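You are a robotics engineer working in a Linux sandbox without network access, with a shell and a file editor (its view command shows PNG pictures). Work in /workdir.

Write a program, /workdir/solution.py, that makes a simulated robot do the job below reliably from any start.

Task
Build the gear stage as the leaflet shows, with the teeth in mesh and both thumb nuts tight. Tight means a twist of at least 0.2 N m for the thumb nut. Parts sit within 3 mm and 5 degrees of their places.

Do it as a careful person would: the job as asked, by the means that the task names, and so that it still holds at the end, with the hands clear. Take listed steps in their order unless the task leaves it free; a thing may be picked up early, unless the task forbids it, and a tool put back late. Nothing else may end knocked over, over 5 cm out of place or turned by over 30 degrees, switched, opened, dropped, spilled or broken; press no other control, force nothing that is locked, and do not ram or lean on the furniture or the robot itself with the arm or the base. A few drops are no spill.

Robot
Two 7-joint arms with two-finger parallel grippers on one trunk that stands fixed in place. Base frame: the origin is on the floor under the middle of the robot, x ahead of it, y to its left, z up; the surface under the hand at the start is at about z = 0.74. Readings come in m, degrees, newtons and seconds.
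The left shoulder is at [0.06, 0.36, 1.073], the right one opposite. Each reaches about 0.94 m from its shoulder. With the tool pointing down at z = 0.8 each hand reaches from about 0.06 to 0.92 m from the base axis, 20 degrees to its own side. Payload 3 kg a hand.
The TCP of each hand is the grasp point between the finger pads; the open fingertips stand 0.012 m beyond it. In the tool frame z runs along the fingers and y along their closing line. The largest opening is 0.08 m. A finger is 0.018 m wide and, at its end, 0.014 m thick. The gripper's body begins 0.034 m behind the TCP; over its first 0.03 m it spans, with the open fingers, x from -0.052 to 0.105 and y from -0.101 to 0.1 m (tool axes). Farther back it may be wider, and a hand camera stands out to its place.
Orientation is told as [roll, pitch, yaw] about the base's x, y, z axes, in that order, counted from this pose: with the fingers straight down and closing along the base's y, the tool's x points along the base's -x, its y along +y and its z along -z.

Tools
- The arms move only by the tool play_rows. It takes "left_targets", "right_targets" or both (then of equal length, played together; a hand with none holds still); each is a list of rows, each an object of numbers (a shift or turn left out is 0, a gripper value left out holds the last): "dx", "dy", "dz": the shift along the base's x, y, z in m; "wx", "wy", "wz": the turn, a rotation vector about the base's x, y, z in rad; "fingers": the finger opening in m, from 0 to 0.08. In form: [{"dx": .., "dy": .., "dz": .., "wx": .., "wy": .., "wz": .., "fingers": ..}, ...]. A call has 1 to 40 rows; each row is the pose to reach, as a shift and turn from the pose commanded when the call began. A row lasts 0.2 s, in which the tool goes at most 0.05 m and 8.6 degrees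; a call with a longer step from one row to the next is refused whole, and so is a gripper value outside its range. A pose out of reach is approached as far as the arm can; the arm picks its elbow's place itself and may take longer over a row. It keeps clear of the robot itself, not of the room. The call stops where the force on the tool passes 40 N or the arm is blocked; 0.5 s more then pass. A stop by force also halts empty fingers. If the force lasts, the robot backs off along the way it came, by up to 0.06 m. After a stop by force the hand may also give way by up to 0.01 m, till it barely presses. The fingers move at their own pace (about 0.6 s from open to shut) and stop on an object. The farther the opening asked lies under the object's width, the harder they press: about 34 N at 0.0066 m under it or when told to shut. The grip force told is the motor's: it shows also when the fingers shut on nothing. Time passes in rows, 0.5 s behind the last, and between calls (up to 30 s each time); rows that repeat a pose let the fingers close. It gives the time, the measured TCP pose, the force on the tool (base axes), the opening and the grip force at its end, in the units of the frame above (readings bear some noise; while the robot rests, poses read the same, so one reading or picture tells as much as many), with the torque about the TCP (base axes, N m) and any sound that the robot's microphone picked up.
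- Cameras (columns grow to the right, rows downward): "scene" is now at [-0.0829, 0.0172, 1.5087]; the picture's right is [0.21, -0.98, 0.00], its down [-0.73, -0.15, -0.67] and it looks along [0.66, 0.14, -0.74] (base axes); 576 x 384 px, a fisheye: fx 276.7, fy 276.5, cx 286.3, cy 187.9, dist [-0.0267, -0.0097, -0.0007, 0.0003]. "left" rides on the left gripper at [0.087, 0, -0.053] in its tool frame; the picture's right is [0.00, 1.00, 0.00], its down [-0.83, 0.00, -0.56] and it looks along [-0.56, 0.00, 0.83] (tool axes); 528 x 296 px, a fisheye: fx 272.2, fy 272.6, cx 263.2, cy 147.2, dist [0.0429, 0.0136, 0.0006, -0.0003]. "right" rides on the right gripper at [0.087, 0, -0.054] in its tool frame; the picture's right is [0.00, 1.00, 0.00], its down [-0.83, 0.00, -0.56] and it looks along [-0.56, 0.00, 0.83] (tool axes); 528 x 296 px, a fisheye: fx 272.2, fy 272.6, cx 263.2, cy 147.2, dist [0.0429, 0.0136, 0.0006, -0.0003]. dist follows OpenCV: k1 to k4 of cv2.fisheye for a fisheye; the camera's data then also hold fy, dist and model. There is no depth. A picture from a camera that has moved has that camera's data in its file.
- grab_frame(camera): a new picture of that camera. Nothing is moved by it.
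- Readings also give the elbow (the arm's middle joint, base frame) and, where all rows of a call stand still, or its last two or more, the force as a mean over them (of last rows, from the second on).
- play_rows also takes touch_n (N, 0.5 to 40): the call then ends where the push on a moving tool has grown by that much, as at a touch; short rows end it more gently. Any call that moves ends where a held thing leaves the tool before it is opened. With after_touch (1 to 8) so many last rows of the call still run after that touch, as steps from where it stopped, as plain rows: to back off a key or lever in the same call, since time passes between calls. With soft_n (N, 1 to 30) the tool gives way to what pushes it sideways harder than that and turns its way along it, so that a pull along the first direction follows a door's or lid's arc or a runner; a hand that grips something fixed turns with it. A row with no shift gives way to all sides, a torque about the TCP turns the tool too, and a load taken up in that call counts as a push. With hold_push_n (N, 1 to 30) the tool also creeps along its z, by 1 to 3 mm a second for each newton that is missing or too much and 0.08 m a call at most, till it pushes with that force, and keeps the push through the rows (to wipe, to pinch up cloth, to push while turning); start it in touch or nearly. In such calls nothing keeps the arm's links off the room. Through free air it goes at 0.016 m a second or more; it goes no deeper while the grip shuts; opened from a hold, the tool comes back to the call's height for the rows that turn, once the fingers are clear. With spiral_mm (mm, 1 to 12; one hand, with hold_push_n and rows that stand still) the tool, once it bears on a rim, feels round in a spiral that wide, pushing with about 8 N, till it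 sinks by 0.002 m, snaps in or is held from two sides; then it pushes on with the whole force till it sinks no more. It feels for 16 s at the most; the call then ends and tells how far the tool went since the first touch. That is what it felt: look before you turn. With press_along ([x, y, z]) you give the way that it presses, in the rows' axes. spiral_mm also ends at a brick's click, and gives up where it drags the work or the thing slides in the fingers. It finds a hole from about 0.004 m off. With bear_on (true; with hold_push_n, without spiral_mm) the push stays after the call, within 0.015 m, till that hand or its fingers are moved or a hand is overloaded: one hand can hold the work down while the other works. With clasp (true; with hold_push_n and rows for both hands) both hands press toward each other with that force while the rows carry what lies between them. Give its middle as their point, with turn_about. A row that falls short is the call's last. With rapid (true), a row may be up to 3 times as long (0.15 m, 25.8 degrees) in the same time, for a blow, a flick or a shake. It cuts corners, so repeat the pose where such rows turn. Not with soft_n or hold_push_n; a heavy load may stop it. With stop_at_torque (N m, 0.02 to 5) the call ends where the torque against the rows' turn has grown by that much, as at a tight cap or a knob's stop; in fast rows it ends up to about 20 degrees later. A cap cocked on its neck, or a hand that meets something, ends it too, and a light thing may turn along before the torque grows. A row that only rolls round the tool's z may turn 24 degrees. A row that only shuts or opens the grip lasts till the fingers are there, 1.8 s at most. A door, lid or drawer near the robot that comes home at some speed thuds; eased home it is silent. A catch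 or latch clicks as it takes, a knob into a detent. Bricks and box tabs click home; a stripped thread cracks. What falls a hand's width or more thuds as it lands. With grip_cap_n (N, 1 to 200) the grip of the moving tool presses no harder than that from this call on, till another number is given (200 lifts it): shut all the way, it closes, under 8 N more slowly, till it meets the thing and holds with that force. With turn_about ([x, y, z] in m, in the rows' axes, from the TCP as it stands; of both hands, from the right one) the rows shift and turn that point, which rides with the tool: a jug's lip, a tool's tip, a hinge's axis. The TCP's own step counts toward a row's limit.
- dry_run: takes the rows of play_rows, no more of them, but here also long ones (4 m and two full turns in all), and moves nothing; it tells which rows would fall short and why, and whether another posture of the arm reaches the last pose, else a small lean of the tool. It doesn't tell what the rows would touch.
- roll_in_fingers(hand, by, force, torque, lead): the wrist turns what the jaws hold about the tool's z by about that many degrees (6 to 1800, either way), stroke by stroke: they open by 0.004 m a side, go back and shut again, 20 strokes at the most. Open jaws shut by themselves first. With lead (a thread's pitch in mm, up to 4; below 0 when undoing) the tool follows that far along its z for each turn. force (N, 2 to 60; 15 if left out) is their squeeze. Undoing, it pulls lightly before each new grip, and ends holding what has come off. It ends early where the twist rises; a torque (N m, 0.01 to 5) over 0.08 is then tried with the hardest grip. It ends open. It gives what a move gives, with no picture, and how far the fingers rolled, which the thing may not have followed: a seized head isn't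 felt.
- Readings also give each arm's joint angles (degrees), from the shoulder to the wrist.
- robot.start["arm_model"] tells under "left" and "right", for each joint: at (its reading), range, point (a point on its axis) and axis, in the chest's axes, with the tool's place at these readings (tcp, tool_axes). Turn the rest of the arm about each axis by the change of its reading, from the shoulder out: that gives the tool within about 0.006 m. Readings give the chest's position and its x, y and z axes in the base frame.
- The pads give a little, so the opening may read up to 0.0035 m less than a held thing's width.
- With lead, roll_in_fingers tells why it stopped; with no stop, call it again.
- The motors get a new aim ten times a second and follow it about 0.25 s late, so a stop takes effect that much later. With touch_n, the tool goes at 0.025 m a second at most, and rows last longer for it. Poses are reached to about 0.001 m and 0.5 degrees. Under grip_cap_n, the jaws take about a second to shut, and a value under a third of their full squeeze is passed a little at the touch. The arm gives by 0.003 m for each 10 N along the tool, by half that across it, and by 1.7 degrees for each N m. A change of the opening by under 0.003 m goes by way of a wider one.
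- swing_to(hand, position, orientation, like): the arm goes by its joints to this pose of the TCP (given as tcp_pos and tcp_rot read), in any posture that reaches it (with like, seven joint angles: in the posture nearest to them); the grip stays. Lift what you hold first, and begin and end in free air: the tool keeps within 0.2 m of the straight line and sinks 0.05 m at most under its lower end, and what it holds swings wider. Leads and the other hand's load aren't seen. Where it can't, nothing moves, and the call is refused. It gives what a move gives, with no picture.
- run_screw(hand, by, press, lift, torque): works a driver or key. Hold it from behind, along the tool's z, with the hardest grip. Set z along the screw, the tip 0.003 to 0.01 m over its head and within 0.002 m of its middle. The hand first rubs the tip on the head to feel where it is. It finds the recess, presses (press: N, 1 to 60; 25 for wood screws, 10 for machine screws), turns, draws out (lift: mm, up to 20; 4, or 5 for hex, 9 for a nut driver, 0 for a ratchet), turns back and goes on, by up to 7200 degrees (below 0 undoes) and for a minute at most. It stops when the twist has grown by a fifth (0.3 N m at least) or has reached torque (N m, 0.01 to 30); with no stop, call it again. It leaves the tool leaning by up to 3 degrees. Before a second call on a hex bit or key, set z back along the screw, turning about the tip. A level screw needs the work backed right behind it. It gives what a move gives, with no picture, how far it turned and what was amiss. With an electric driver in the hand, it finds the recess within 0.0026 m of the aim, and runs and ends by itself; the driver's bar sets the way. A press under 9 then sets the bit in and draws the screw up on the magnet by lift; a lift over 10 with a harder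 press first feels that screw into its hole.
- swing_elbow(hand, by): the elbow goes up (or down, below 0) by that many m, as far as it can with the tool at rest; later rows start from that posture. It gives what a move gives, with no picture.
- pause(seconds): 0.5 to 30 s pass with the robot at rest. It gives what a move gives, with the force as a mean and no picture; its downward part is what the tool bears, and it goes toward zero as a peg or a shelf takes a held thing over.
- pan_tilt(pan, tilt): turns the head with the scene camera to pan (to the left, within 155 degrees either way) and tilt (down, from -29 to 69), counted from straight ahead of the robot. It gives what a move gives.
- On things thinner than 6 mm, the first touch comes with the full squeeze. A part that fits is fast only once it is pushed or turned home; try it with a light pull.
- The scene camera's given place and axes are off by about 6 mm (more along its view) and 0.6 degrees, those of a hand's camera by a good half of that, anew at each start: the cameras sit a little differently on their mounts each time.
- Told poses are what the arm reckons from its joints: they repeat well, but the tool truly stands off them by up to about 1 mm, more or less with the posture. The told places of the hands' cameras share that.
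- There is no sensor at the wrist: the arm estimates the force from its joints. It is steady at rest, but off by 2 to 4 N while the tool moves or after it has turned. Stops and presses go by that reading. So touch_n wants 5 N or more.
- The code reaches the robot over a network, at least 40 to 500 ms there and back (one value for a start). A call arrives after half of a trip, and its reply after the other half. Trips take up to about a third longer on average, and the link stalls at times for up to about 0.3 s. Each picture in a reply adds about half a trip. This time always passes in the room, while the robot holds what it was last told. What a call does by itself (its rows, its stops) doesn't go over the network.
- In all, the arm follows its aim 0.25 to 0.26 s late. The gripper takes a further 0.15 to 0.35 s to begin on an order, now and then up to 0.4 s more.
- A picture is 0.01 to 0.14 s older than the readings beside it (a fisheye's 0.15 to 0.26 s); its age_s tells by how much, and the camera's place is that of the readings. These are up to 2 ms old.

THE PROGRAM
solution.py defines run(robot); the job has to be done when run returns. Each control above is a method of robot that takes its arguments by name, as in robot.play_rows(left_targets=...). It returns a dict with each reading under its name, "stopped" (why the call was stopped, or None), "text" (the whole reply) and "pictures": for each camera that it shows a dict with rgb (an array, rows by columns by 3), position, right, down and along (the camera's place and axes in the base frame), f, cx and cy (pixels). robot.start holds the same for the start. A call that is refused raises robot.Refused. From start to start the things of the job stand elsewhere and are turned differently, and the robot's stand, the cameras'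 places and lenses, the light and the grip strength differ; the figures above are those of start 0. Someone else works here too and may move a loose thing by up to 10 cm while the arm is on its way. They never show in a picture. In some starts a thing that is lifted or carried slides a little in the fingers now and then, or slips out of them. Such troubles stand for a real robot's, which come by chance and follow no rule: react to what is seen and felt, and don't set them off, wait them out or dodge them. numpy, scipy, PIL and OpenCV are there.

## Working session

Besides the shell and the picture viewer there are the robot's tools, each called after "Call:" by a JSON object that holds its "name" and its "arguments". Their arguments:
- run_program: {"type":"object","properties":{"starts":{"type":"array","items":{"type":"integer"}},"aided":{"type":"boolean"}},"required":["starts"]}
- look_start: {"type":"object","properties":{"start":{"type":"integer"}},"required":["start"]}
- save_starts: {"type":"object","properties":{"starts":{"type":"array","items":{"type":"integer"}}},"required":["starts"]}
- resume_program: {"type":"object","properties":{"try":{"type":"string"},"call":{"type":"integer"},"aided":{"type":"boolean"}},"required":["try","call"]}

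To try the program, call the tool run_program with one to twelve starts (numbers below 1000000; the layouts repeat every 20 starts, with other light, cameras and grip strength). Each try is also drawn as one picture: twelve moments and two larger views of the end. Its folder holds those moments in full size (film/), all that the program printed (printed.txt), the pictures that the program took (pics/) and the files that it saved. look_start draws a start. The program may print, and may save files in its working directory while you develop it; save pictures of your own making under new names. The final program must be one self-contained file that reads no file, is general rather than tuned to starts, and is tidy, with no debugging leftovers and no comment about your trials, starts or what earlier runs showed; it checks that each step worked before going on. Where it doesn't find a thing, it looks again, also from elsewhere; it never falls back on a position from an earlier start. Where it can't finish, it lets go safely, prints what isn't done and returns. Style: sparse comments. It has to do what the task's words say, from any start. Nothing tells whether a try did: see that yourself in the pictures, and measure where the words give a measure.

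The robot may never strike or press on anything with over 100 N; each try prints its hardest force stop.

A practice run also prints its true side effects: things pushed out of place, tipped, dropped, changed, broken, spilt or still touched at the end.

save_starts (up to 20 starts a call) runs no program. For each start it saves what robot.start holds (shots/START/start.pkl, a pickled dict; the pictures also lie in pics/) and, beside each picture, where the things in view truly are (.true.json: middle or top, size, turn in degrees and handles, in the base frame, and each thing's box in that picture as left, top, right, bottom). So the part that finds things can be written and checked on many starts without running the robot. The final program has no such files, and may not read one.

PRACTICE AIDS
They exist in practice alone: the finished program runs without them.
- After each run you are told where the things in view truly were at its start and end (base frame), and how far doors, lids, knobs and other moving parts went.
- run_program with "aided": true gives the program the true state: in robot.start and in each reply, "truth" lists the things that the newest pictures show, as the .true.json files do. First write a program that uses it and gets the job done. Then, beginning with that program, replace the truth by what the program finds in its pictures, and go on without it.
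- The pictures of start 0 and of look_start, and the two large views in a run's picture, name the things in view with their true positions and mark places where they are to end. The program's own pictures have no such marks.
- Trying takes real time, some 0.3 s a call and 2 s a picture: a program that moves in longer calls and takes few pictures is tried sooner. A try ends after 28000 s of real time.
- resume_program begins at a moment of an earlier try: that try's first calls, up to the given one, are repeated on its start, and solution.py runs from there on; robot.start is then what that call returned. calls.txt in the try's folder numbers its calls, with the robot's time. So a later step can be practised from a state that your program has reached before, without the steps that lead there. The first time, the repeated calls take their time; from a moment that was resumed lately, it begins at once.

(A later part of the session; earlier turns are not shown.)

```bash
cd /workdir && ls runs/011_start44 && grep -v '^   #' runs/011_start44/log.txt | cut -c1-190 | head -150
```

```text
calls.txt
film
film.png
log.pkl
log.txt
pics
printed.txt
solution.py
LOCATE 0.9537 [ 0.3972 -0.0736  0.74  ] 0.5362 cpu 1.5
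LOCATE 0.7718 [ 0.6232 -0.2075  0.74  ] 2.1072 cpu 0.6
CALIBRATE 0.5645 [ 0.405 -0.08   0.74 ] -0.1789 mount [-4.4828 -0.0353  9.8123] err [ -0.  -0. -50.] tilt 0 None cpu 1.4
CALIBRATE 0.5628 [ 0.4048 -0.0804  0.74  ] -0.0044 mount [ 3.5633  0.9841 -8.2289] err [ -0.2  -0.4 -50. ] tilt 0 None cpu 1.2
SCAN output gear 
      output gear 0.29 [ 0.4792 -0.4182  0.7563] lean 11 err [-0.8 -0.2  0.3] tilt 11 
      output gear 0.04 [ 0.4646 -0.3968  0.7641] lean 133 err [-15.4  21.2   8.1] tilt 11 cpu 2.5
SCAN double gear 
      double gear 0.26 [0.4475 0.2503 0.7577] lean 13 err [-0.5 -0.7  0.7] tilt 14 
      double gear 0.04 [0.4276 0.2654 0.7549] lean 156 err [-20.4  14.4  -2.1] tilt 14 
      double gear 0.04 [0.4346 0.2427 0.7779] lean 60 err [-13.4  -8.3  20.9] tilt 14 cpu 6.9
SCAN pinion 
      pinion 0.30 [ 0.4318 -0.2427  0.754 ] lean 0 err [-0.2 -0.7 -0. ] tilt 0 cpu 0.8
SCAN short spacer 
      short spacer 0.52 [ 0.4915 -0.1812  0.7545] lean 0 err [-0.5 -0.2  0.5] tilt 0 
      long spacer 0.51 [0.6268 0.1828 0.751 ] lean 0 err [-0.2 -0.2  0. ] tilt 0 
      short spacer 0.50 [ 0.2842 -0.1283  0.7455] lean 0 err [-0.8 -0.3  0.5] tilt 0 cpu 2.5
SCAN nut 
      nut 0.52 [ 0.327  -0.1775  0.757 ] lean 0 err [ 0.  -0.5 -0. ] tilt 0 
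      nut 0.47 [ 0.5717 -0.2202  0.757 ] lean 0 err [-0.3 -0.2 -0. ] tilt 0 
      nut 0.21 [ 0.2061 -0.1074  0.7526] lean 54 err [-120.9   69.6   -4.4] tilt 0 
      nut 0.16 [ 0.2034 -0.0639  0.7514] lean 52 err [-123.6  113.1   -5.6] tilt 0 cpu 5.0
ATTEMPT pin t 67.1
FIT_STANDING pin 2 0.5078 [ 0.1251  0.4503 -0.1805] err [-0.1  0.  -0.2] tilt 0 cpu 0.1
SCAN pin 
      pin 0.56 [0.5399 0.09   0.7778] lean 0 err [-0.1  0.  -0.2] tilt 0 cpu 0.4
FIT_STANDING pin 1 0.535 [-0.0824 -0.4391 -0.644 ] err [-0.2 -0.4 -0.8] tilt 0 cpu 0.0
CHOOSE_GRASP left pin 0.0126 True [0.    0.    0.016] 0.024 [0.5399 0.09   0.7938] [   0.    0. -105.] cpu 0.0
FIT_HELD pin 0.4023 [0.154  0.     0.3047] tip 0.7 err [-0.6  0.  -0.4] tilt 0 cpu 0.1
KIT 0.5121 0.5054 [ 0.1098 -0.1879  0.    ] -0.0495
FIT_HELD pin 0.3202 [-0.0193  0.     -0.1801] tip 0.1 err [-0.1  0.2 -0. ] tilt 0 cpu 0.1
FIT_STANDING pin 1 0.5764 [ 0.285   0.0675 -0.7672] err [ 0.1 -0.3 -0.8] tilt 0 cpu 0.1
DONE pin
ATTEMPT pin t 123.4
FIT_STANDING pin 2 0.4603 [ 0.1992  0.2437 -0.3505] err [-0.  -0.2 -0.4] tilt 0 cpu 0.1
SCAN pin 
      pin 0.51 [0.54   0.1398 0.7776] lean 0 err [-0.  -0.2 -0.4] tilt 0 cpu 0.5
FIT_STANDING pin 1 0.3419 [ 0.1045 -0.1116  0.3032] err [ 0.1 -0.3 -0. ] tilt 0 cpu 0.0
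CHOOSE_GRASP left pin 0.0013 True [0.    0.    0.016] 0.024 [0.54   0.1398 0.7936] [  0.   0. -15.] cpu 0.0
FIT_HELD pin 0.4308 [ 0.029  0.    -0.741] tip 0.3 err [-0.2  0.1  0.3] tilt 0 cpu 0.1
KIT 0.53 0.4743 [0.4076 0.0002 0.    ] 0.0717
FIT_STANDING pin 1 0.5249 [ 0.0472  0.0468 -0.2546] err [-0.2 -0.4 -0.3] tilt 0 cpu 0.1
DONE pin
ATTEMPT pin t 152.3
FIT_STANDING pin 2 0.5225 [ 0.1319  0.1265 -0.1717] err [-0.1 -0.3 -0.2] tilt 0 cpu 0.1
SCAN pin 
      pin 0.57 [0.5399 0.1897 0.7778] lean 0 err [-0.1 -0.3 -0.2] tilt 0 cpu 0.4
FIT_STANDING pin 1 0.4452 [-0.0506 -0.1263 -0.0949] err [-0.1 -0.4 -0.3] tilt 0 cpu 0.0
CHOOSE_GRASP left pin 0.0065 True [0.    0.    0.016] 0.024 [0.5399 0.1897 0.7938] [   0.    0. -135.] cpu 0.0
FIT_HELD pin 0.3397 [0.5374 0.     0.4211] tip 1.3 err [ 0.3 -0.  -0.7] tilt 0 cpu 0.1
KIT 0.4489 0.4339 [-0.103   0.3885  0.    ] -0.1461
FIT_STANDING pin 1 0.5708 [ 0.128  -0.0424 -0.1741] err [-0.1 -0.4 -0.2] tilt 0 cpu 0.1
DONE pin
ATTEMPT pinion t 181.8
SCAN pinion 
      pinion 0.52 [ 0.432  -0.2418  0.754 ] lean 0 err [ 0.   0.2 -0. ] tilt 0 cpu 0.4
FIT_STANDING pinion 1 0.5007 [-0.0662  0.0899 -0.7781] err [-0.   0.3 -0.8] tilt 0 cpu 0.0
CHOOSE_GRASP left pinion 0.1268 True [0.     0.     0.0085] 0.046 [ 0.432  -0.2418  0.7625] [ -0.  -0. -45.] cpu 0.0
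FIT_HELD pinion 0.4712 [0.0376 0.     3.9068] tip 0.0 err [-0.6  1.1  0.3] tilt 0 cpu 0.1
KIT 0.5639 0.554 [0.0123 0.0605 0.    ] 0.1431
FIT_STANDING pinion 1 0.2456 [-0.0927  0.2098 -1.1467] err [-0.3 -0.2 -1.1] tilt 0 cpu 0.1
DONE pinion
ATTEMPT short spacer t 213.1
SCAN short spacer 
      short spacer 0.53 [ 0.4918 -0.181   0.7545] lean 0 err [-0.2 -0.   0.5] tilt 0 cpu 0.4
FIT_STANDING short spacer 1 0.4837 [-0.0329  0.1577 -1.3309] err [-0.2  0.2 -0.8] tilt 0 cpu 0.0
CHOOSE_GRASP right short spacer 0.076 True [0.    0.    0.008] 0.032 [ 0.4918 -0.181   0.7625] [-0. -0. 30.] cpu 0.1
FIT_HELD short spacer 0.2069 [-0.0758  0.     -0.2387] tip 0.1 err [-0.4  0.2 -1.1] tilt 0 cpu 0.1
KIT 0.5742 0.5462 [-0.0778  0.6513  0.    ] 0.0615
FIT_STANDING short spacer 1 0.139 [ 0.4718 -0.6328 -1.6292] err [ 0.3 -0.7 -1.1] tilt 0 cpu 0.1
DONE short spacer
ATTEMPT double gear t 249.6
SCAN double gear 
      double gear 0.57 [0.448  0.2504 0.7566] lean 14 err [ 0.  -0.6 -0.4] tilt 14 cpu 1.2
FIT_STANDING double gear 1 0.607 [0.0822 0.6108 1.0358] err [0.1 0.1 0.7] tilt 14 cpu 0.1
CHOOSE_GRASP left double gear 0.0369 True [0.    0.    0.013] 0.046 [0.448  0.2535 0.7693] [  0.     -13.6076 -89.3316] cpu 0.0
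FIT_HELD double gear 0.3113 [0.2234 0.     0.2003] tip 0.2 err [-0.1  0.3 -0.5] tilt 0 cpu 0.2
KIT 0.5427 0.5217 [ 0.0851 -0.9022  0.    ] 0.0724
FIT_HELD double gear 0.0377 [-0.0238  0.      0.5156] tip 0.0 err [-0.4 -0.5 -1.2] tilt 5 cpu 0.1
FIT_STANDING double gear 1 0.3579 [-0.2736  0.6383 -0.0881] err [-0.5  0.2  0.4] tilt 0 cpu 0.1
DONE double gear
ATTEMPT output gear t 290.8
SCAN output gear 
      output gear 0.50 [ 0.4799 -0.4178  0.7548] lean 11 err [-0.1  0.2 -1.2] tilt 11 cpu 0.9
FIT_STANDING output gear 1 0.5293 [ 0.0649 -0.3851  0.6122] err [-0.  -0.2 -0.6] tilt 11 cpu 0.1
CHOOSE_GRASP right output gear 0.028 True [0.    0.    0.013] 0.037 [ 0.4798 -0.4203  0.7676] [  0.     -11.1285  88.0264] cpu 0.0
FIT_HELD output gear 0.2156 [0.1047 0.     0.0384] tip 0.1 err [ 0.1  0.2 -0.3] tilt 0 cpu 0.2
KIT 0.6202 0.5026 [0.025  0.9549 0.    ] -0.124
FIT_HELD output gear 0.1459 [0.0095 0.     0.5277] tip 0.1 err [-0.1  0.4 -0.8] tilt 3 cpu 0.2
FIT_STANDING output gear 1 0.3654 [-0.3978 -0.7214  0.0964] err [0.5 0.2 0.6] tilt 0 cpu 0.1
DONE output gear
ATTEMPT long spacer t 331.5
SCAN long spacer 
      long spacer 0.64 [0.627  0.1827 0.751 ] lean 0 err [-0.  -0.3  0. ] tilt 0 cpu 0.5
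FIT_STANDING long spacer 1 0.6173 [-0.1392 -0.6194 -2.5877] err [-0.1 -0.9 -2.6] tilt 0 cpu 0.0
CHOOSE_GRASP left long spacer 0.0477 True [0.     0.     0.0065] 0.032 [0.627  0.1827 0.7575] [  0.  -0. -90.] cpu 0.0
FIT_HELD long spacer 0.3056 [-0.0727  0.      1.6282] tip 0.0 err [ 0.4 -0.3 -1.5] tilt 0 cpu 0.1
KIT 0.5794 0.567 [ 0.0498 -0.2122  0.    ] 0.1266
FIT_STANDING long spacer 1 0.1864 [ 0.0991 -0.2448 -2.3839] err [-0.1 -0.6 -2.4] tilt 0 cpu 0.1
DONE long spacer
ATTEMPT short spacer t 366.5
SCAN short spacer 
      short spacer 0.53 [ 0.2848 -0.1283  0.7455] lean 0 err [-0.2 -0.3  0.5] tilt 0 cpu 0.6
FIT_STANDING short spacer 1 0.4589 [ 0.3054  0.1215 -2.3127] err [ 0.1 -0.2 -1.8] tilt 0 cpu 0.0
CHOOSE_GRASP left short spacer 0.009 True [0.    0.    0.008] 0.032 [ 0.2848 -0.1283  0.7535] [-0. -0.  0.] cpu 0.0
FIT_HELD short spacer 0.2999 [-0.1113  0.      1.0292] tip 0.1 err [-0.   0.3 -0.4] tilt 0 cpu 0.1
KIT 0.592 0.553 [0.068  0.5594 0.    ] 0.0229
FIT_STANDING short spacer 1 0.3037 [-0.6661 -0.3918  0.7377] err [0.1 0.2 1.2] tilt 0 cpu 0.1
DONE short spacer
ATTEMPT bar t 395.0
SCAN bar 
      bar 0.63 [ 0.5348 -0.0801  0.765 ] lean 0 err [-0.2 -0.1 -0. ] tilt 0 cpu 0.8
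FIT_STANDING bar 1 0.5794 [0.119  0.9451 1.0844] err [-0.1  0.9  1.1] tilt 0 cpu 0.1
CHOOSE_GRASP left bar 0.0834 True [0.    0.    0.006] 0.042 [ 0.5348 -0.0801  0.771 ] [  0.      -0.     -90.0214] cpu 0.0
FIT_HELD bar 0.5713 [ 0.9624  0.     -0.3171] tip 0.8 err [-0.1  0.6  0.5] tilt 0 cpu 0.1
KIT 0.5707 0.4878 [-0.3078  8.4143  0.    ] 0.1931
FIT_STANDING bar 1 0.5161 [-0.3388 -0.126   0.1916] err [0.4 0.5 0.2] tilt 0 cpu 0.1
DONE bar
ATTEMPT nut t 422.4
SCAN nut 
      nut 0.49 [ 0.327  -0.1776  0.757 ] lean 0 err [-0.  -0.6 -0. ] tilt 0 cpu 0.6
FIT_STANDING nut 1 0.4437 [-0.0407  0.2623 -0.7775] err [-0.1 -0.4 -0.8] tilt 0 cpu 0.0
CHOOSE_GRASP left nut 0.1861 True [0.     0.     0.0075] 0.0396 [ 0.327  -0.1776  0.7645] [ -0.   0. -15.] cpu 0.2
FIT_HELD nut 0.3687 [ 0.0016  0.     -0.3619] tip 0.0 err [-0.6  0.5  0.7] tilt 0 cpu 0.1
KIT 0.604 0.5071 [0.1921 1.2939 0.    ] 0.1183
FIT_HELD nut 0.36 [0.0117 0.     0.1906] tip 0.0 err [-0.5 -0.   0.4] tilt 0 cpu 0.1
TROUBLE nut the nut does not get tight
ATTEMPT nut t 762.1
SCAN nut 
      nut 0.46 [ 0.5726 -0.2191  0.757 ] lean 0 err [ 0.6  0.9 -0. ] tilt 0 cpu 0.5
FIT_STANDING nut 1 0.4828 [-0.088  -0.4234 -0.6136] err [ 0.5  0.5 -0.6] tilt 0 cpu 0.0
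CHOOSE_GRASP right nut 0.0631 True [0.     0.     0.0075] 0.0396 [ 0.5726 -0.2191  0.7645] [ 0. -0. 30.] cpu 0.1
FIT_HELD nut 0.3491 [ 0.1402  0.     -0.6326] tip 0.1 err [-0.1  0.9  1. ] tilt 0 cpu 0.1
KIT 0.5247 0.4206 [-0.5158  1.2932  0.    ] 0.0529
FIT_HELD nut 0.3589 [ 0.1003  0.     -0.3918] tip 0.0 err [-0.4  0.6  0.2] tilt 0 cpu 0.1
FIT_HELD nut 0.4143 [ 0.1071  0.     -2.0429] tip 0.1 err [0.7 0.9 0.1] tilt 0 cpu 0.1
FIT_HELD nut 0.4221 [ 0.0924  0.     -0.0593] tip 0.1 err [0.7 0.9 0.1] tilt 0 cpu 0.1
TROUBLE nut the nut stops 9 mm above its place
ATTEMPT nut t 827.8
SCAN nut 
      nut 0.46 [ 0.5138 -0.1997  0.757 ] lean 0 err [-0.2  1.3 -0. ] tilt 0 cpu 0.5
FIT_STANDING nut 1 0.4515 [ 0.0106 -0.2041 -0.6868] err [-0.2  1.1 -0.7] tilt 0 cpu 0.0
CHOOSE_GRASP right nut 0.0124 True [0.     0.     0.0075] 0.0396 [ 0.5138 -0.1997  0.7645] [ -0.  -0. 120.] cpu 0.0
FIT_HELD nut 0.3962 [ 0.1909  0.     -0.7902] tip 0.0 err [-0.   0.6  0.4] tilt 0 cpu 0.1
KIT 0.4801 0.2956 [0.8663 0.9975 0.    ] 0.0851
FIT_HELD nut 0.3447 [ 0.172   0.     -0.2514] tip 0.0 err [ 0.3 -0.   0.1] tilt 0 cpu 0.1
FIT_HELD nut 0.3656 [ 0.125   0.     -1.4805] tip 0.1 err [-0.1  0.7  0.4] tilt 0 cpu 0.1
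FIT_HELD nut 0.3518 [ 0.016   0.     -0.7623] tip 0.0 err [-0.3 -0.1  0.4] tilt 0 cpu 0.1
TROUBLE nut the nut stops 9 mm above its place
ATTEMPT nut t 898.5
```

View /workdir/runs/011_start44/film.png

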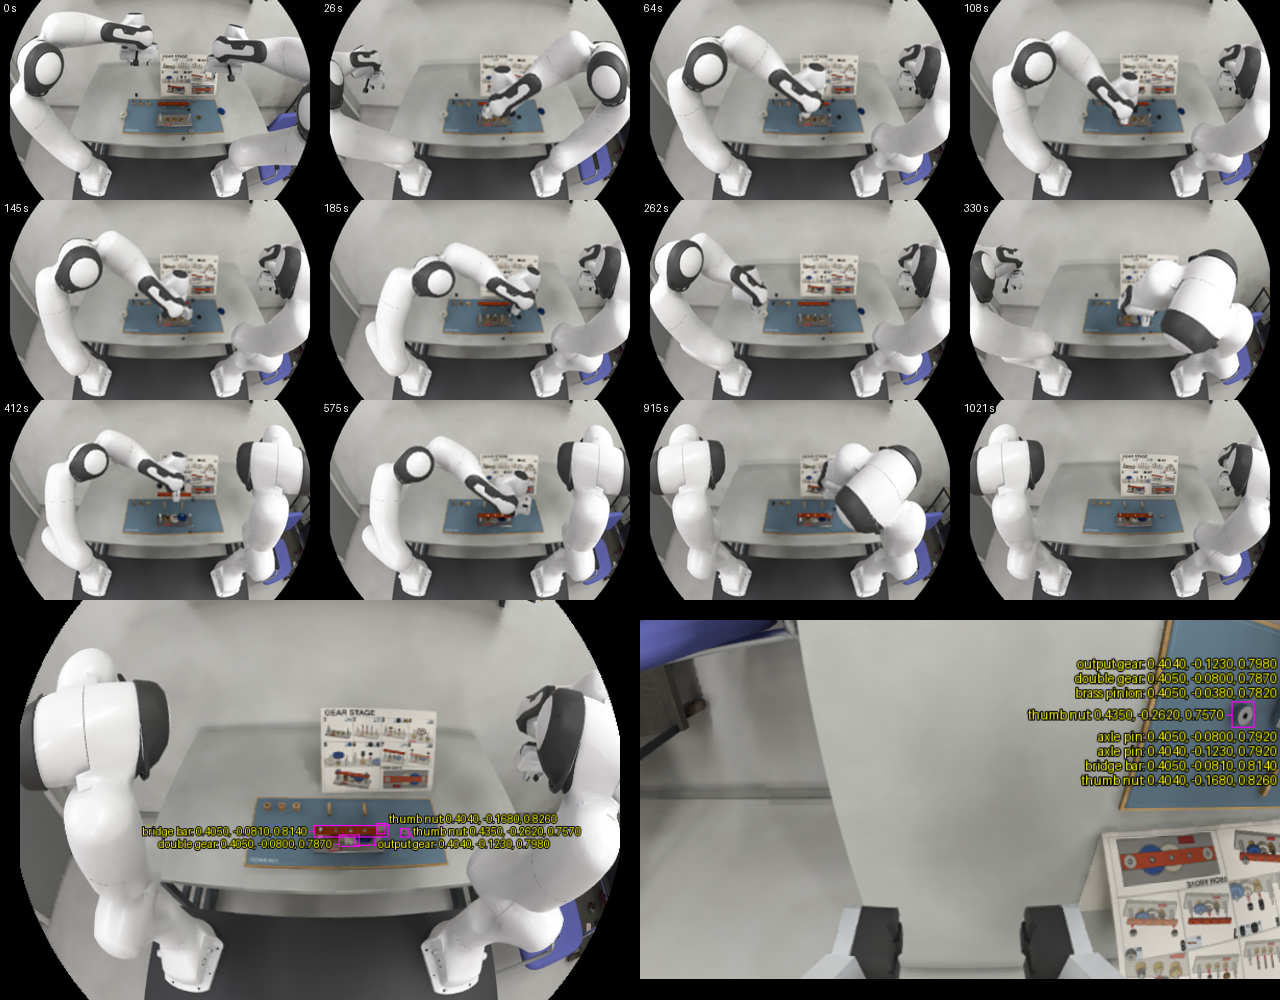

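```bash
cd /workdir && grep -n 'torque\|spiral' runs/011_start44/log.txt | cut -c1-620 | head -12; echo; grep -n '40 N\|force on\|blocked\|reach' runs/011_start44/log.txt | cut -c1-420 | head; echo; awk '/ATTEMPT pin t 67/,/DONE pin/' runs/011_start44/log.txt | grep '^   #' | cut -c1-330 | head -24; grep -o 'q3 [-0-9.]*' runs/011_start44/log.txt | awk 'NR%6==0{printf "%d ",$2}'
```

```text
85:   #54 t119 l {'hold_push_n': 10, 'spiral_mm': 4, 'press_along': [0, 0, -1]} [0.4036, -0.0378, 0.8074] [1.3, -0.9, -104.5] 0.0095 [3.4, -0.3, 0.1] q3 20.0 left joints allow a turn about the tool's z of: [200.0, -220.0] | the left tool went since the first touch: [-0.0016, 0.0002, -0.0005] | stopped in row 3 (left hand): it sank and bears again, or is held from two sides; the commanded pose is now the measured one
356:   #230 t456 l {'hold_push_n': 10, 'spiral_mm': 4, 'press_along': [0, 0, -1]} [0.4039, -0.1679, 0.8411] [-0.3, 0.3, -15.3] 0.0248 [-0.3, -0.3, -0.5] q3 18.0 left joints allow a turn about the tool's z of: [290.0, -110.0] | the left tool went since the first touch: [0.0001, 0.0008, -0.005] | stopped in row 3 (left hand): it sank and bears again, or is held from two sides; the commanded pose is now the measured one
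360:   #234 t513 l {'hand': 'left', 'by': 900, 'force': 15, 'torque': 0.35, 'lead': 1.25} [0.4056, -0.1683, 0.8398] [-0.4, -0.3, 164.4] 0.039 [-2.3, 3.6, -3.3] q3 41.7 fingers rolled: 900.0 | strokes: 6
361:   #235 t575 l {'hand': 'left', 'by': 900, 'force': 15, 'torque': 0.35, 'lead': 1.25} [0.404, -0.1684, 0.8394] [-1.2, -0.7, 163.8] 0.039 [-2.6, 3.3, -3.6] q3 40.4 fingers rolled: 900.0 | strokes: 6
362:   #236 t636 l {'hand': 'left', 'by': 900, 'force': 15, 'torque': 0.35, 'lead': 1.25} [0.4041, -0.1676, 0.8411] [0.7, -1.3, 84.0] 0.039 [-1.7, 2.2, -2.1] q3 52.2 fingers rolled: 800.0 | strokes: 7
363:   #237 t700 l {'hand': 'left', 'by': 900, 'force': 15, 'torque': 0.35, 'lead': 1.25} [0.4054, -0.1682, 0.8441] [0.9, -1.8, 84.1] 0.0387 [-2.7, 2.9, -1.2] q3 52.2 fingers rolled: 900.0 | strokes: 6
364:   #238 t761 l {'hand': 'left', 'by': 900, 'force': 15, 'torque': 0.35, 'lead': 1.25} [0.4054, -0.1686, 0.844] [1.4, -2.0, 83.5] 0.0387 [-1.2, 2.4, -2.7] q3 52.2 fingers rolled: 900.0 | strokes: 6
391:   #256 t809 r {'hold_push_n': 10, 'spiral_mm': 4, 'press_along': [0, 0, -1]} [0.405, -0.1629, 0.8466] [0.1, -0.2, 30.3] 0.0248 [-1.1, 0.0, -0.3] q3 105.9 right joints allow a turn about the tool's z of: [170.0, -200.0] | the right tool went since the first touch: [0.0009, 0.0053, -0.0023] | stops so far: 1, the hardest at 40 N | stopped in row 3 (right hand): the force on the tool passed its limit at 40 N (the readings are from after the stop); the commanded pose is now the measured one
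395:   #259 t816 r {'hold_push_n': 10, 'spiral_mm': 6, 'press_along': [0, 0, -1]} [0.4052, -0.1599, 0.8465] [0.1, -0.2, 30.3] 0.0248 [0.1, 1.0, 0.4] q3 106.5 right joints allow a turn about the tool's z of: [170.0, -200.0] | the right tool went since the first touch: [0.0001, 0.0032, 0.0002] | stops so far: 2, the hardest at 40 N | stopped in row 3 (right hand): the force on the tool passed its limit at 40 N (the readings are from after the stop); the commanded pose is now the measured one
428:   #282 t867 r {'hold_push_n': 10, 'spiral_mm': 4, 'press_along': [0, 0, -1]} [0.4056, -0.1669, 0.8475] [0.0, 0.1, 120.5] 0.0248 [-2.8, 0.7, 2.1] q3 113.7 right joints allow a turn about the tool's z of: [260.0, -110.0] | the right tool went since the first touch: [0.0007, 0.0005, -0.0014] | stops so far: 3, the hardest at 40 N
432:   #285 t886 r {'hold_push_n': 10, 'spiral_mm': 6, 'press_along': [0, 0, -1]} [0.4034, -0.1723, 0.8465] [-0.1, 0.0, 119.8] 0.0248 [6.2, 0.8, 5.4] q3 110.9 right joints allow a turn about the tool's z of: [260.0, -110.0] | the right tool went since the first touch: [-0.0025, -0.0053, -0.0007] | stops so far: 3, the hardest at 40 N
512:   #336 t992 r {'hold_push_n': 10, 'spiral_mm': 4, 'press_along': [0, 0, -1]} [0.4025, -0.1671, 0.8502] [0.2, 0.1, -30.7] 0.0248 [-8.4, 0.4, 13.8] q3 104.9 right joints allow a turn about the tool's z of: [100.0, -260.0] | the right tool went since the first touch: [-0.001, 0.0009, 0.0] | stops so far: 3, the hardest at 40 N

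82:   #52 t110 l {'touch_n': 8} [0.4049, -0.0378, 0.8191] [0.2, -0.5, -104.8] 0.0095 [1.3, 0.6, -0.5] q3 21.7 left joints allow a turn about the tool's z of: [190.0, -220.0] | stopped in row 7 (left hand): the force on the tool changed by as much as was asked; the commanded pose now lies on the row's line, as far along as the tool got
112:   #71 t149 l {'touch_n': 8} [0.4046, -0.0798, 0.8073] [-0.1, 0.0, -45.0] 0.0095 [0.2, 0.1, -1.0] q3 15.5 left joints allow a turn about the tool's z of: [260.0, -150.0] | stopped in row 9 (left hand): the force on the tool changed by as much as was asked; the commanded pose now lies on the row's line, as far along as the tool got
163:   #103 t210 l {'touch_n': 8} [0.4045, -0.0377, 0.7943] [0.0, 0.4, -60.0] 0.0305 [-1.8, 2.5, 0.9] q3 12.2 left joints allow a turn about the tool's z of: [240.0, -170.0] | stopped in row 20 (left hand): the force on the tool changed by as much as was asked; the commanded pose now lies on the row's line, as far along as the tool got
189:   #120 t246 r {'touch_n': 8} [0.4048, -0.1226, 0.7896] [0.3, -0.1, 44.8] 0.0163 [-0.7, -2.0, -0.4] q3 36.0 right joints allow a turn about the tool's z of: [180.0, -250.0] | stopped in row 19 (right hand): the force on the tool changed by as much as was asked; the commanded pose now lies on the row's line, as far along as the tool got
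215:   #137 t283 l {'touch_n': 8} [0.4047, -0.0817, 0.8075] [-0.2, -0.1, -90.3] 0.0305 [1.1, -1.6, -0.6] q3 21.4 left joints allow a turn about the tool's z of: [210.0, -190.0] | stopped in row 18 (left hand): the force on the tool changed by as much as was asked; the commanded pose now lies on the row's line, as far along as the tool got
220:   #141 t288 l {'touch_n': 8} [0.4046, -0.081, 0.8008] [-0.3, 0.5, -87.9] 0.0305 [-0.5, -0.5, 0.4] q3 20.4 left joints allow a turn about the tool's z of: [210.0, -190.0] | stopped in row 5 (left hand): the force on the tool changed by as much as was asked; the commanded pose now lies on the row's line, as far along as the tool got
238:   #152 t310 r {'touch_n': 8} [0.4794, -0.4208, 0.7678] [0.0, -10.8, 87.7] 0.0365 [-0.8, 0.1, 1.7] q3 33.5 right joints allow a turn about the tool's z of: [260.0, -150.0] | stopped in row 11 (right hand): the force on the tool changed by as much as was asked; the commanded pose now lies on the row's line, as far along as the tool got
247:   #159 t324 r {'touch_n': 8} [0.4049, -0.1225, 0.8198] [-0.1, 0.0, 90.0] 0.022 [0.0, -2.2, 0.3] q3 116.8 right joints allow a turn about the tool's z of: [220.0, -140.0] | stopped in row 14 (right hand): the force on the tool changed by as much as was asked; the commanded pose now lies on the row's line, as far along as the tool got
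252:   #163 t328 r {'touch_n': 8} [0.4044, -0.1224, 0.8111] [-0.1, 0.2, 92.0] 0.022 [-0.8, -1.0, 0.1] q3 119.6 right joints allow a turn about the tool's z of: [220.0, -140.0] | stopped in row 5 (right hand): the force on the tool changed by as much as was asked; the commanded pose now lies on the row's line, as far along as the tool got
278:   #180 t363 l {'touch_n': 8} [0.4044, -0.0385, 0.8048] [-0.5, 0.2, -90.3] 0.0163 [0.8, -0.9, -1.1] q3 29.5 left joints allow a turn about the tool's z of: [210.0, -200.0] | stopped in row 16 (left hand): the force on the tool changed by as much as was asked; the commanded pose now lies on the row's line, as far along as the tool got

   #40 t89 l  [0.543, 0.0888, 0.8693] [0.0, 0.1, 164.9] 0.08 [-3.4, 3.9, -4.6] q3 32.5 left joints allow a turn about the tool's z of: [80.0, -320.0]
   #41 pic 18 left
   #42 t93 l  [0.5411, 0.0933, 0.8688] [0.1, -0.1, -104.8] 0.08 [-1.9, 1.7, -3.8] q3 18.0 left joints allow a turn about the tool's z of: [170.0, -200.0]
   #43 pic 19 left
   #44 t96 l  [0.5399, 0.0907, 0.8644] [0.0, -0.1, -104.8] 0.0235 [-2.3, 2.7, -4.2] q3 17.9 left joints allow a turn about the tool's z of: [170.0, -230.0]
   #45 t97 l  [0.5404, 0.09, 0.8241] [0.0, -0.1, -104.8] 0.0235 [-2.3, 1.9, -3.5] q3 16.0 left joints allow a turn about the tool's z of: [170.0, -230.0]
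   #46 t100 l {'touch_n': 8} [0.5396, 0.0901, 0.7937] [0.0, -0.1, -104.8] 0.0235 [-0.2, 0.5, 0.1] q3 14.4 left joints allow a turn about the tool's z of: [170.0, -230.0]
   #47 t101 l  [0.5396, 0.0901, 0.7939] [0.0, -0.1, -104.8] 0.0095 [0.1, 0.3, 0.2] q3 14.4 left joints allow a turn about the tool's z of: [170.0, -230.0]
   #48 t103 l  [0.5392, 0.0903, 0.8971] [-0.1, -0.1, -104.9] 0.0095 [0.3, -0.1, -0.5] q3 19.8 left joints allow a turn about the tool's z of: [170.0, -200.0]
   #49 t106 l  [0.4044, -0.0381, 0.8439] [0.0, -0.1, -104.9] 0.0095 [-0.1, -0.6, -0.9] q3 23.6 left joints allow a turn about the tool's z of: [190.0, -210.0]
   #50 pic 20 left
   #51 t108 l  [0.4048, -0.0377, 0.8306] [0.1, -0.5, -104.8] 0.0095 [-1.1, 0.6, -0.4] q3 22.7 left joints allow a turn about the tool's z of: [190.0, -210.0]
   #52 t110 l {'touch_n': 8} [0.4049, -0.0378, 0.8191] [0.2, -0.5, -104.8] 0.0095 [1.3, 0.6, -0.5] q3 21.7 left joints allow a turn about the tool's z of: [190.0, -220.0] | stopped in row 7 (left hand): the force on the tool changed by as much as was asked; the commanded pose now lies on the row's line, as far along as the tool 
   #53 pic 21 left
   #54 t119 l {'hold_push_n': 10, 'spiral_mm': 4, 'press_along': [0, 0, -1]} [0.4036, -0.0378, 0.8074] [1.3, -0.9, -104.5] 0.0095 [3.4, -0.3, 0.1] q3 20.0 left joints allow a turn about the tool's z of: [200.0, -220.0] | the left tool went since the first touch: [-0.0016, 0.0002, -0.0005] | stopped in row 3 (left hand): it sank 
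   #55 t120 l {'touch_n': 8} [0.4036, -0.0379, 0.8073] [1.4, -0.8, -104.5] 0.0095 [2.3, 1.5, 4.2] q3 19.8 left joints allow a turn about the tool's z of: [200.0, -220.0]
   #56 t122 l  [0.4036, -0.0379, 0.8073] [1.5, -0.8, -104.6] 0.0205 [0.3, 0.1, -0.4] q3 19.8 left joints allow a turn about the tool's z of: [200.0, -220.0]
   #57 t123 l  [0.4032, -0.0376, 0.8631] [1.0, -0.9, -104.6] 0.0205 [0.7, -0.4, -0.8] q3 25.4 left joints allow a turn about the tool's z of: [190.0, -180.0]
   #58 pic 22 left
9 13 4 17 22 19 7 10 25 27 12 -22 28 62 20 21 32 34 116 25 34 18 15 28 32 42 19 18 53 132 102 128 137 110 110 117 127 42 55 43 104 53 
```

```bash
cd /workdir && cat runs/007_start5/printed.txt | tail -30 | cut -c1-400; grep -n roll runs/007_start5/calls.txt | cut -c1-250; grep -n 'roll' runs/007_start5/solution.py | cut -c1-250
```

```text
71.7 l [0.405 0.062 0.789] -> [0.4053, 0.062, 0.7898] [0.1, 0.0, -89.9] F [0.7, 0.6, 0.0] T [0.08, 0.1, 0.09] op 0.0301 39.7 stopped in row 11 (left hand): the force on the tool changed by as much as was asked; the commanded pose now lies on the row's line, as far along as the tool got 
pick sp1
83.2 l [0.489 0.158 0.762] -> [0.489, 0.158, 0.7616] [-0.1, 0.1, -0.3] F [-1.4, 3.0, 0.2] T [-0.43, -0.09, 0.03] op 0.0161 40.1  
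93.0 l [ 0.405 -0.022  0.789] -> [0.4048, -0.0217, 0.7892] [-0.1, 0.1, -89.8] F [-2.0, 2.4, 1.8] T [-0.12, 0.07, 0.03] op 0.0161 40.7  
pick double
105.0 l [0.42  0.305 0.773] -> [0.4203, 0.3054, 0.7727] [-0.1, 0.1, -89.8] F [-1.8, -0.5, -0.6] T [-0.05, -0.07, 0.05] op 0.0301 39.8  
113.8 l [0.405 0.02  0.8  ] -> [0.4047, 0.02, 0.8006] [-0.1, 0.2, -90.1] F [-1.7, 1.9, 4.1] T [-0.29, -0.21, -0.1] op 0.0301 39.9  
pick out
128.5 r [ 0.577 -0.291  0.773] -> [0.5771, -0.2907, 0.7727] [0.0, 0.3, 89.9] F [5.0, -2.8, -1.1] T [-0.03, 0.62, -0.05] op 0.022 40.4  
136.8 r [ 0.405 -0.022  0.811] -> [0.4055, -0.022, 0.8118] [0.0, 0.2, 89.9] F [0.3, 1.3, 1.2] T [-0.05, 0.1, -0.02] op 0.022 39.5  
pick sp2
148.2 r [ 0.482 -0.127  0.762] -> [0.4817, -0.127, 0.7617] [0.2, 0.1, 0.2] F [-3.1, 1.1, 1.7] T [0.2, -0.54, -0.14] op 0.0171 40.3  
157.2 r [0.405 0.02  0.81 ] -> [0.4051, 0.0208, 0.8105] [0.1, 0.0, 90.2] F [0.1, -0.2, 1.4] T [-0.1, 0.04, -0.05] op 0.0171 40.3  
pick long
170.8 l [0.33  0.31  0.767] -> [0.3298, 0.3101, 0.7668] [-0.1, 0.2, -90.1] F [-1.0, 0.7, 1.3] T [0.06, -0.11, 0.04] op 0.0168 39.3  
179.3 l [0.405 0.062 0.804] -> [0.4051, 0.0626, 0.8043] [-0.1, 0.1, -90.1] F [0.0, -0.4, -0.1] T [0.0, 0.0, 0.07] op 0.0168 39.5  
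pick bar
190.3 l [0.535 0.02  0.771] -> [0.5351, 0.0203, 0.7707] [-0.1, 0.1, -90.1] F [0.2, 0.2, 2.2] T [-0.14, -0.06, 0.08] op 0.0276 40.7  
197.5 l [0.405 0.02  0.819] -> [0.405, 0.0201, 0.8198] [-0.1, 0.1, -90.1] F [-0.6, 0.1, 0.7] T [-0.21, -0.07, -0.04] op 0.0276 40.2  
pick nut
211.2 r [ 0.322 -0.189  0.763] -> [0.3222, -0.1894, 0.7627] [0.0, 0.1, 89.9] F [0.9, -0.2, 1.2] T [-0.11, 0.23, 0.08] op 0.0248 39.6  
218.8 r [ 0.405 -0.068  0.832] -> [0.4046, -0.0683, 0.839] [0.0, 0.1, 90.0] F [0.5, 0.1, 0.0] T [-0.08, 0.11, -0.14] op 0.0248 40.3 stopped in row 7 (right hand): the force on the tool changed by as much as was asked; the commanded pose now lies on the row's line, as far along as the tool got 
288.7 r  -> [0.405, -0.0678, 0.8353] [-0.3, -0.1, -90.5] F [-5.8, 3.1, 2.3] T [-0.11, -0.96, -0.34] op 0.0388 0.0  ['fingers rolled: 1080.0', 'strokes: 7']
[{'name': 'thumb nut', 'centre': [0.405, -0.068, 0.83], 'size': [0.026, 0.026, 0.016], 'yaw': 75.0, 'tilt': 0, 'foot_top_z': [0.822, 0.838]}, {'name': 'thumb nut', 'centre': [0.568, -0.138, 0.757], 'size': [0.026, 0.026, 0.016], 'yaw': 127.0, 'tilt': 0, 'foot_top_z': [0.749, 0.765]}]
356.3 r  -> [0.405, -0.0681, 0.8334] [-0.4, 0.3, -101.0] F [-5.2, 3.2, 2.9] T [-0.01, -0.82, -0.27] op 0.0388 0.0  ['fingers rolled: 910.0', 'strokes: 6']
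[{'name': 'thumb nut', 'centre': [0.405, -0.068, 0.827], 'size': [0.026, 0.026, 0.016], 'yaw': -116.0, 'tilt': 0, 'foot_top_z': [0.819, 0.835]}, {'name': 'thumb nut', 'centre': [0.568, -0.138, 0.757], 'size': [0.026, 0.026, 0.016], 'yaw': 127.0, 'tilt': 0, 'foot_top_z': [0.749, 0.765]}]
385.0 r  -> [0.4052, -0.0686, 0.8329] [0.0, 0.5, -74.6] F [-5.4, 1.9, 1.5] T [-0.05, -0.7, -0.22] op 0.0399 0.2 the twist at the wrist rose to the torque asked for ['fingers rolled: 159.0', 'strokes: 3']
[{'name': 'thumb nut', 'centre': [0.405, -0.068, 0.826], 'size': [0.026, 0.026, 0.016], 'yaw': 60.0, 'tilt': 0, 'foot_top_z': [0.818, 0.834]}, {'name': 'thumb nut', 'centre': [0.568, -0.138, 0.757], 'size': [0.026, 0.026, 0.016], 'yaw': 127.0, 'tilt': 0, 'foot_top_z': [0.749, 0.765]}]
445.6 r  -> [0.4049, -0.0676, 0.8344] [-0.1, 1.2, -105.0] F [-6.1, 2.3, 3.2] T [0.03, -0.88, -0.33] op 0.0388 0.1  ['fingers rolled: 750.0', 'strokes: 5']
[{'name': 'thumb nut', 'centre': [0.405, -0.068, 0.826], 'size': [0.026, 0.026, 0.016], 'yaw': 59.0, 'tilt': 0, 'foot_top_z': [0.818, 0.834]}, {'name': 'thumb nut', 'centre': [0.568, -0.138, 0.757], 'size': [0.026, 0.026, 0.016], 'yaw': 127.0, 'tilt': 0, 'foot_top_z': [0.749, 0.765]}]
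150:150 288.7 s roll_in_fingers
152:152 356.3 s roll_in_fingers
154:154 385.0 s roll_in_fingers
156:156 445.6 s roll_in_fingers
91:        b.last=robot.roll_in_fingers(hand=h,by=1080,force=15,torque=0.3,lead=1.25); b.sync(h); b.say(h); b.snap(h,'nut_r%d'%k)
```

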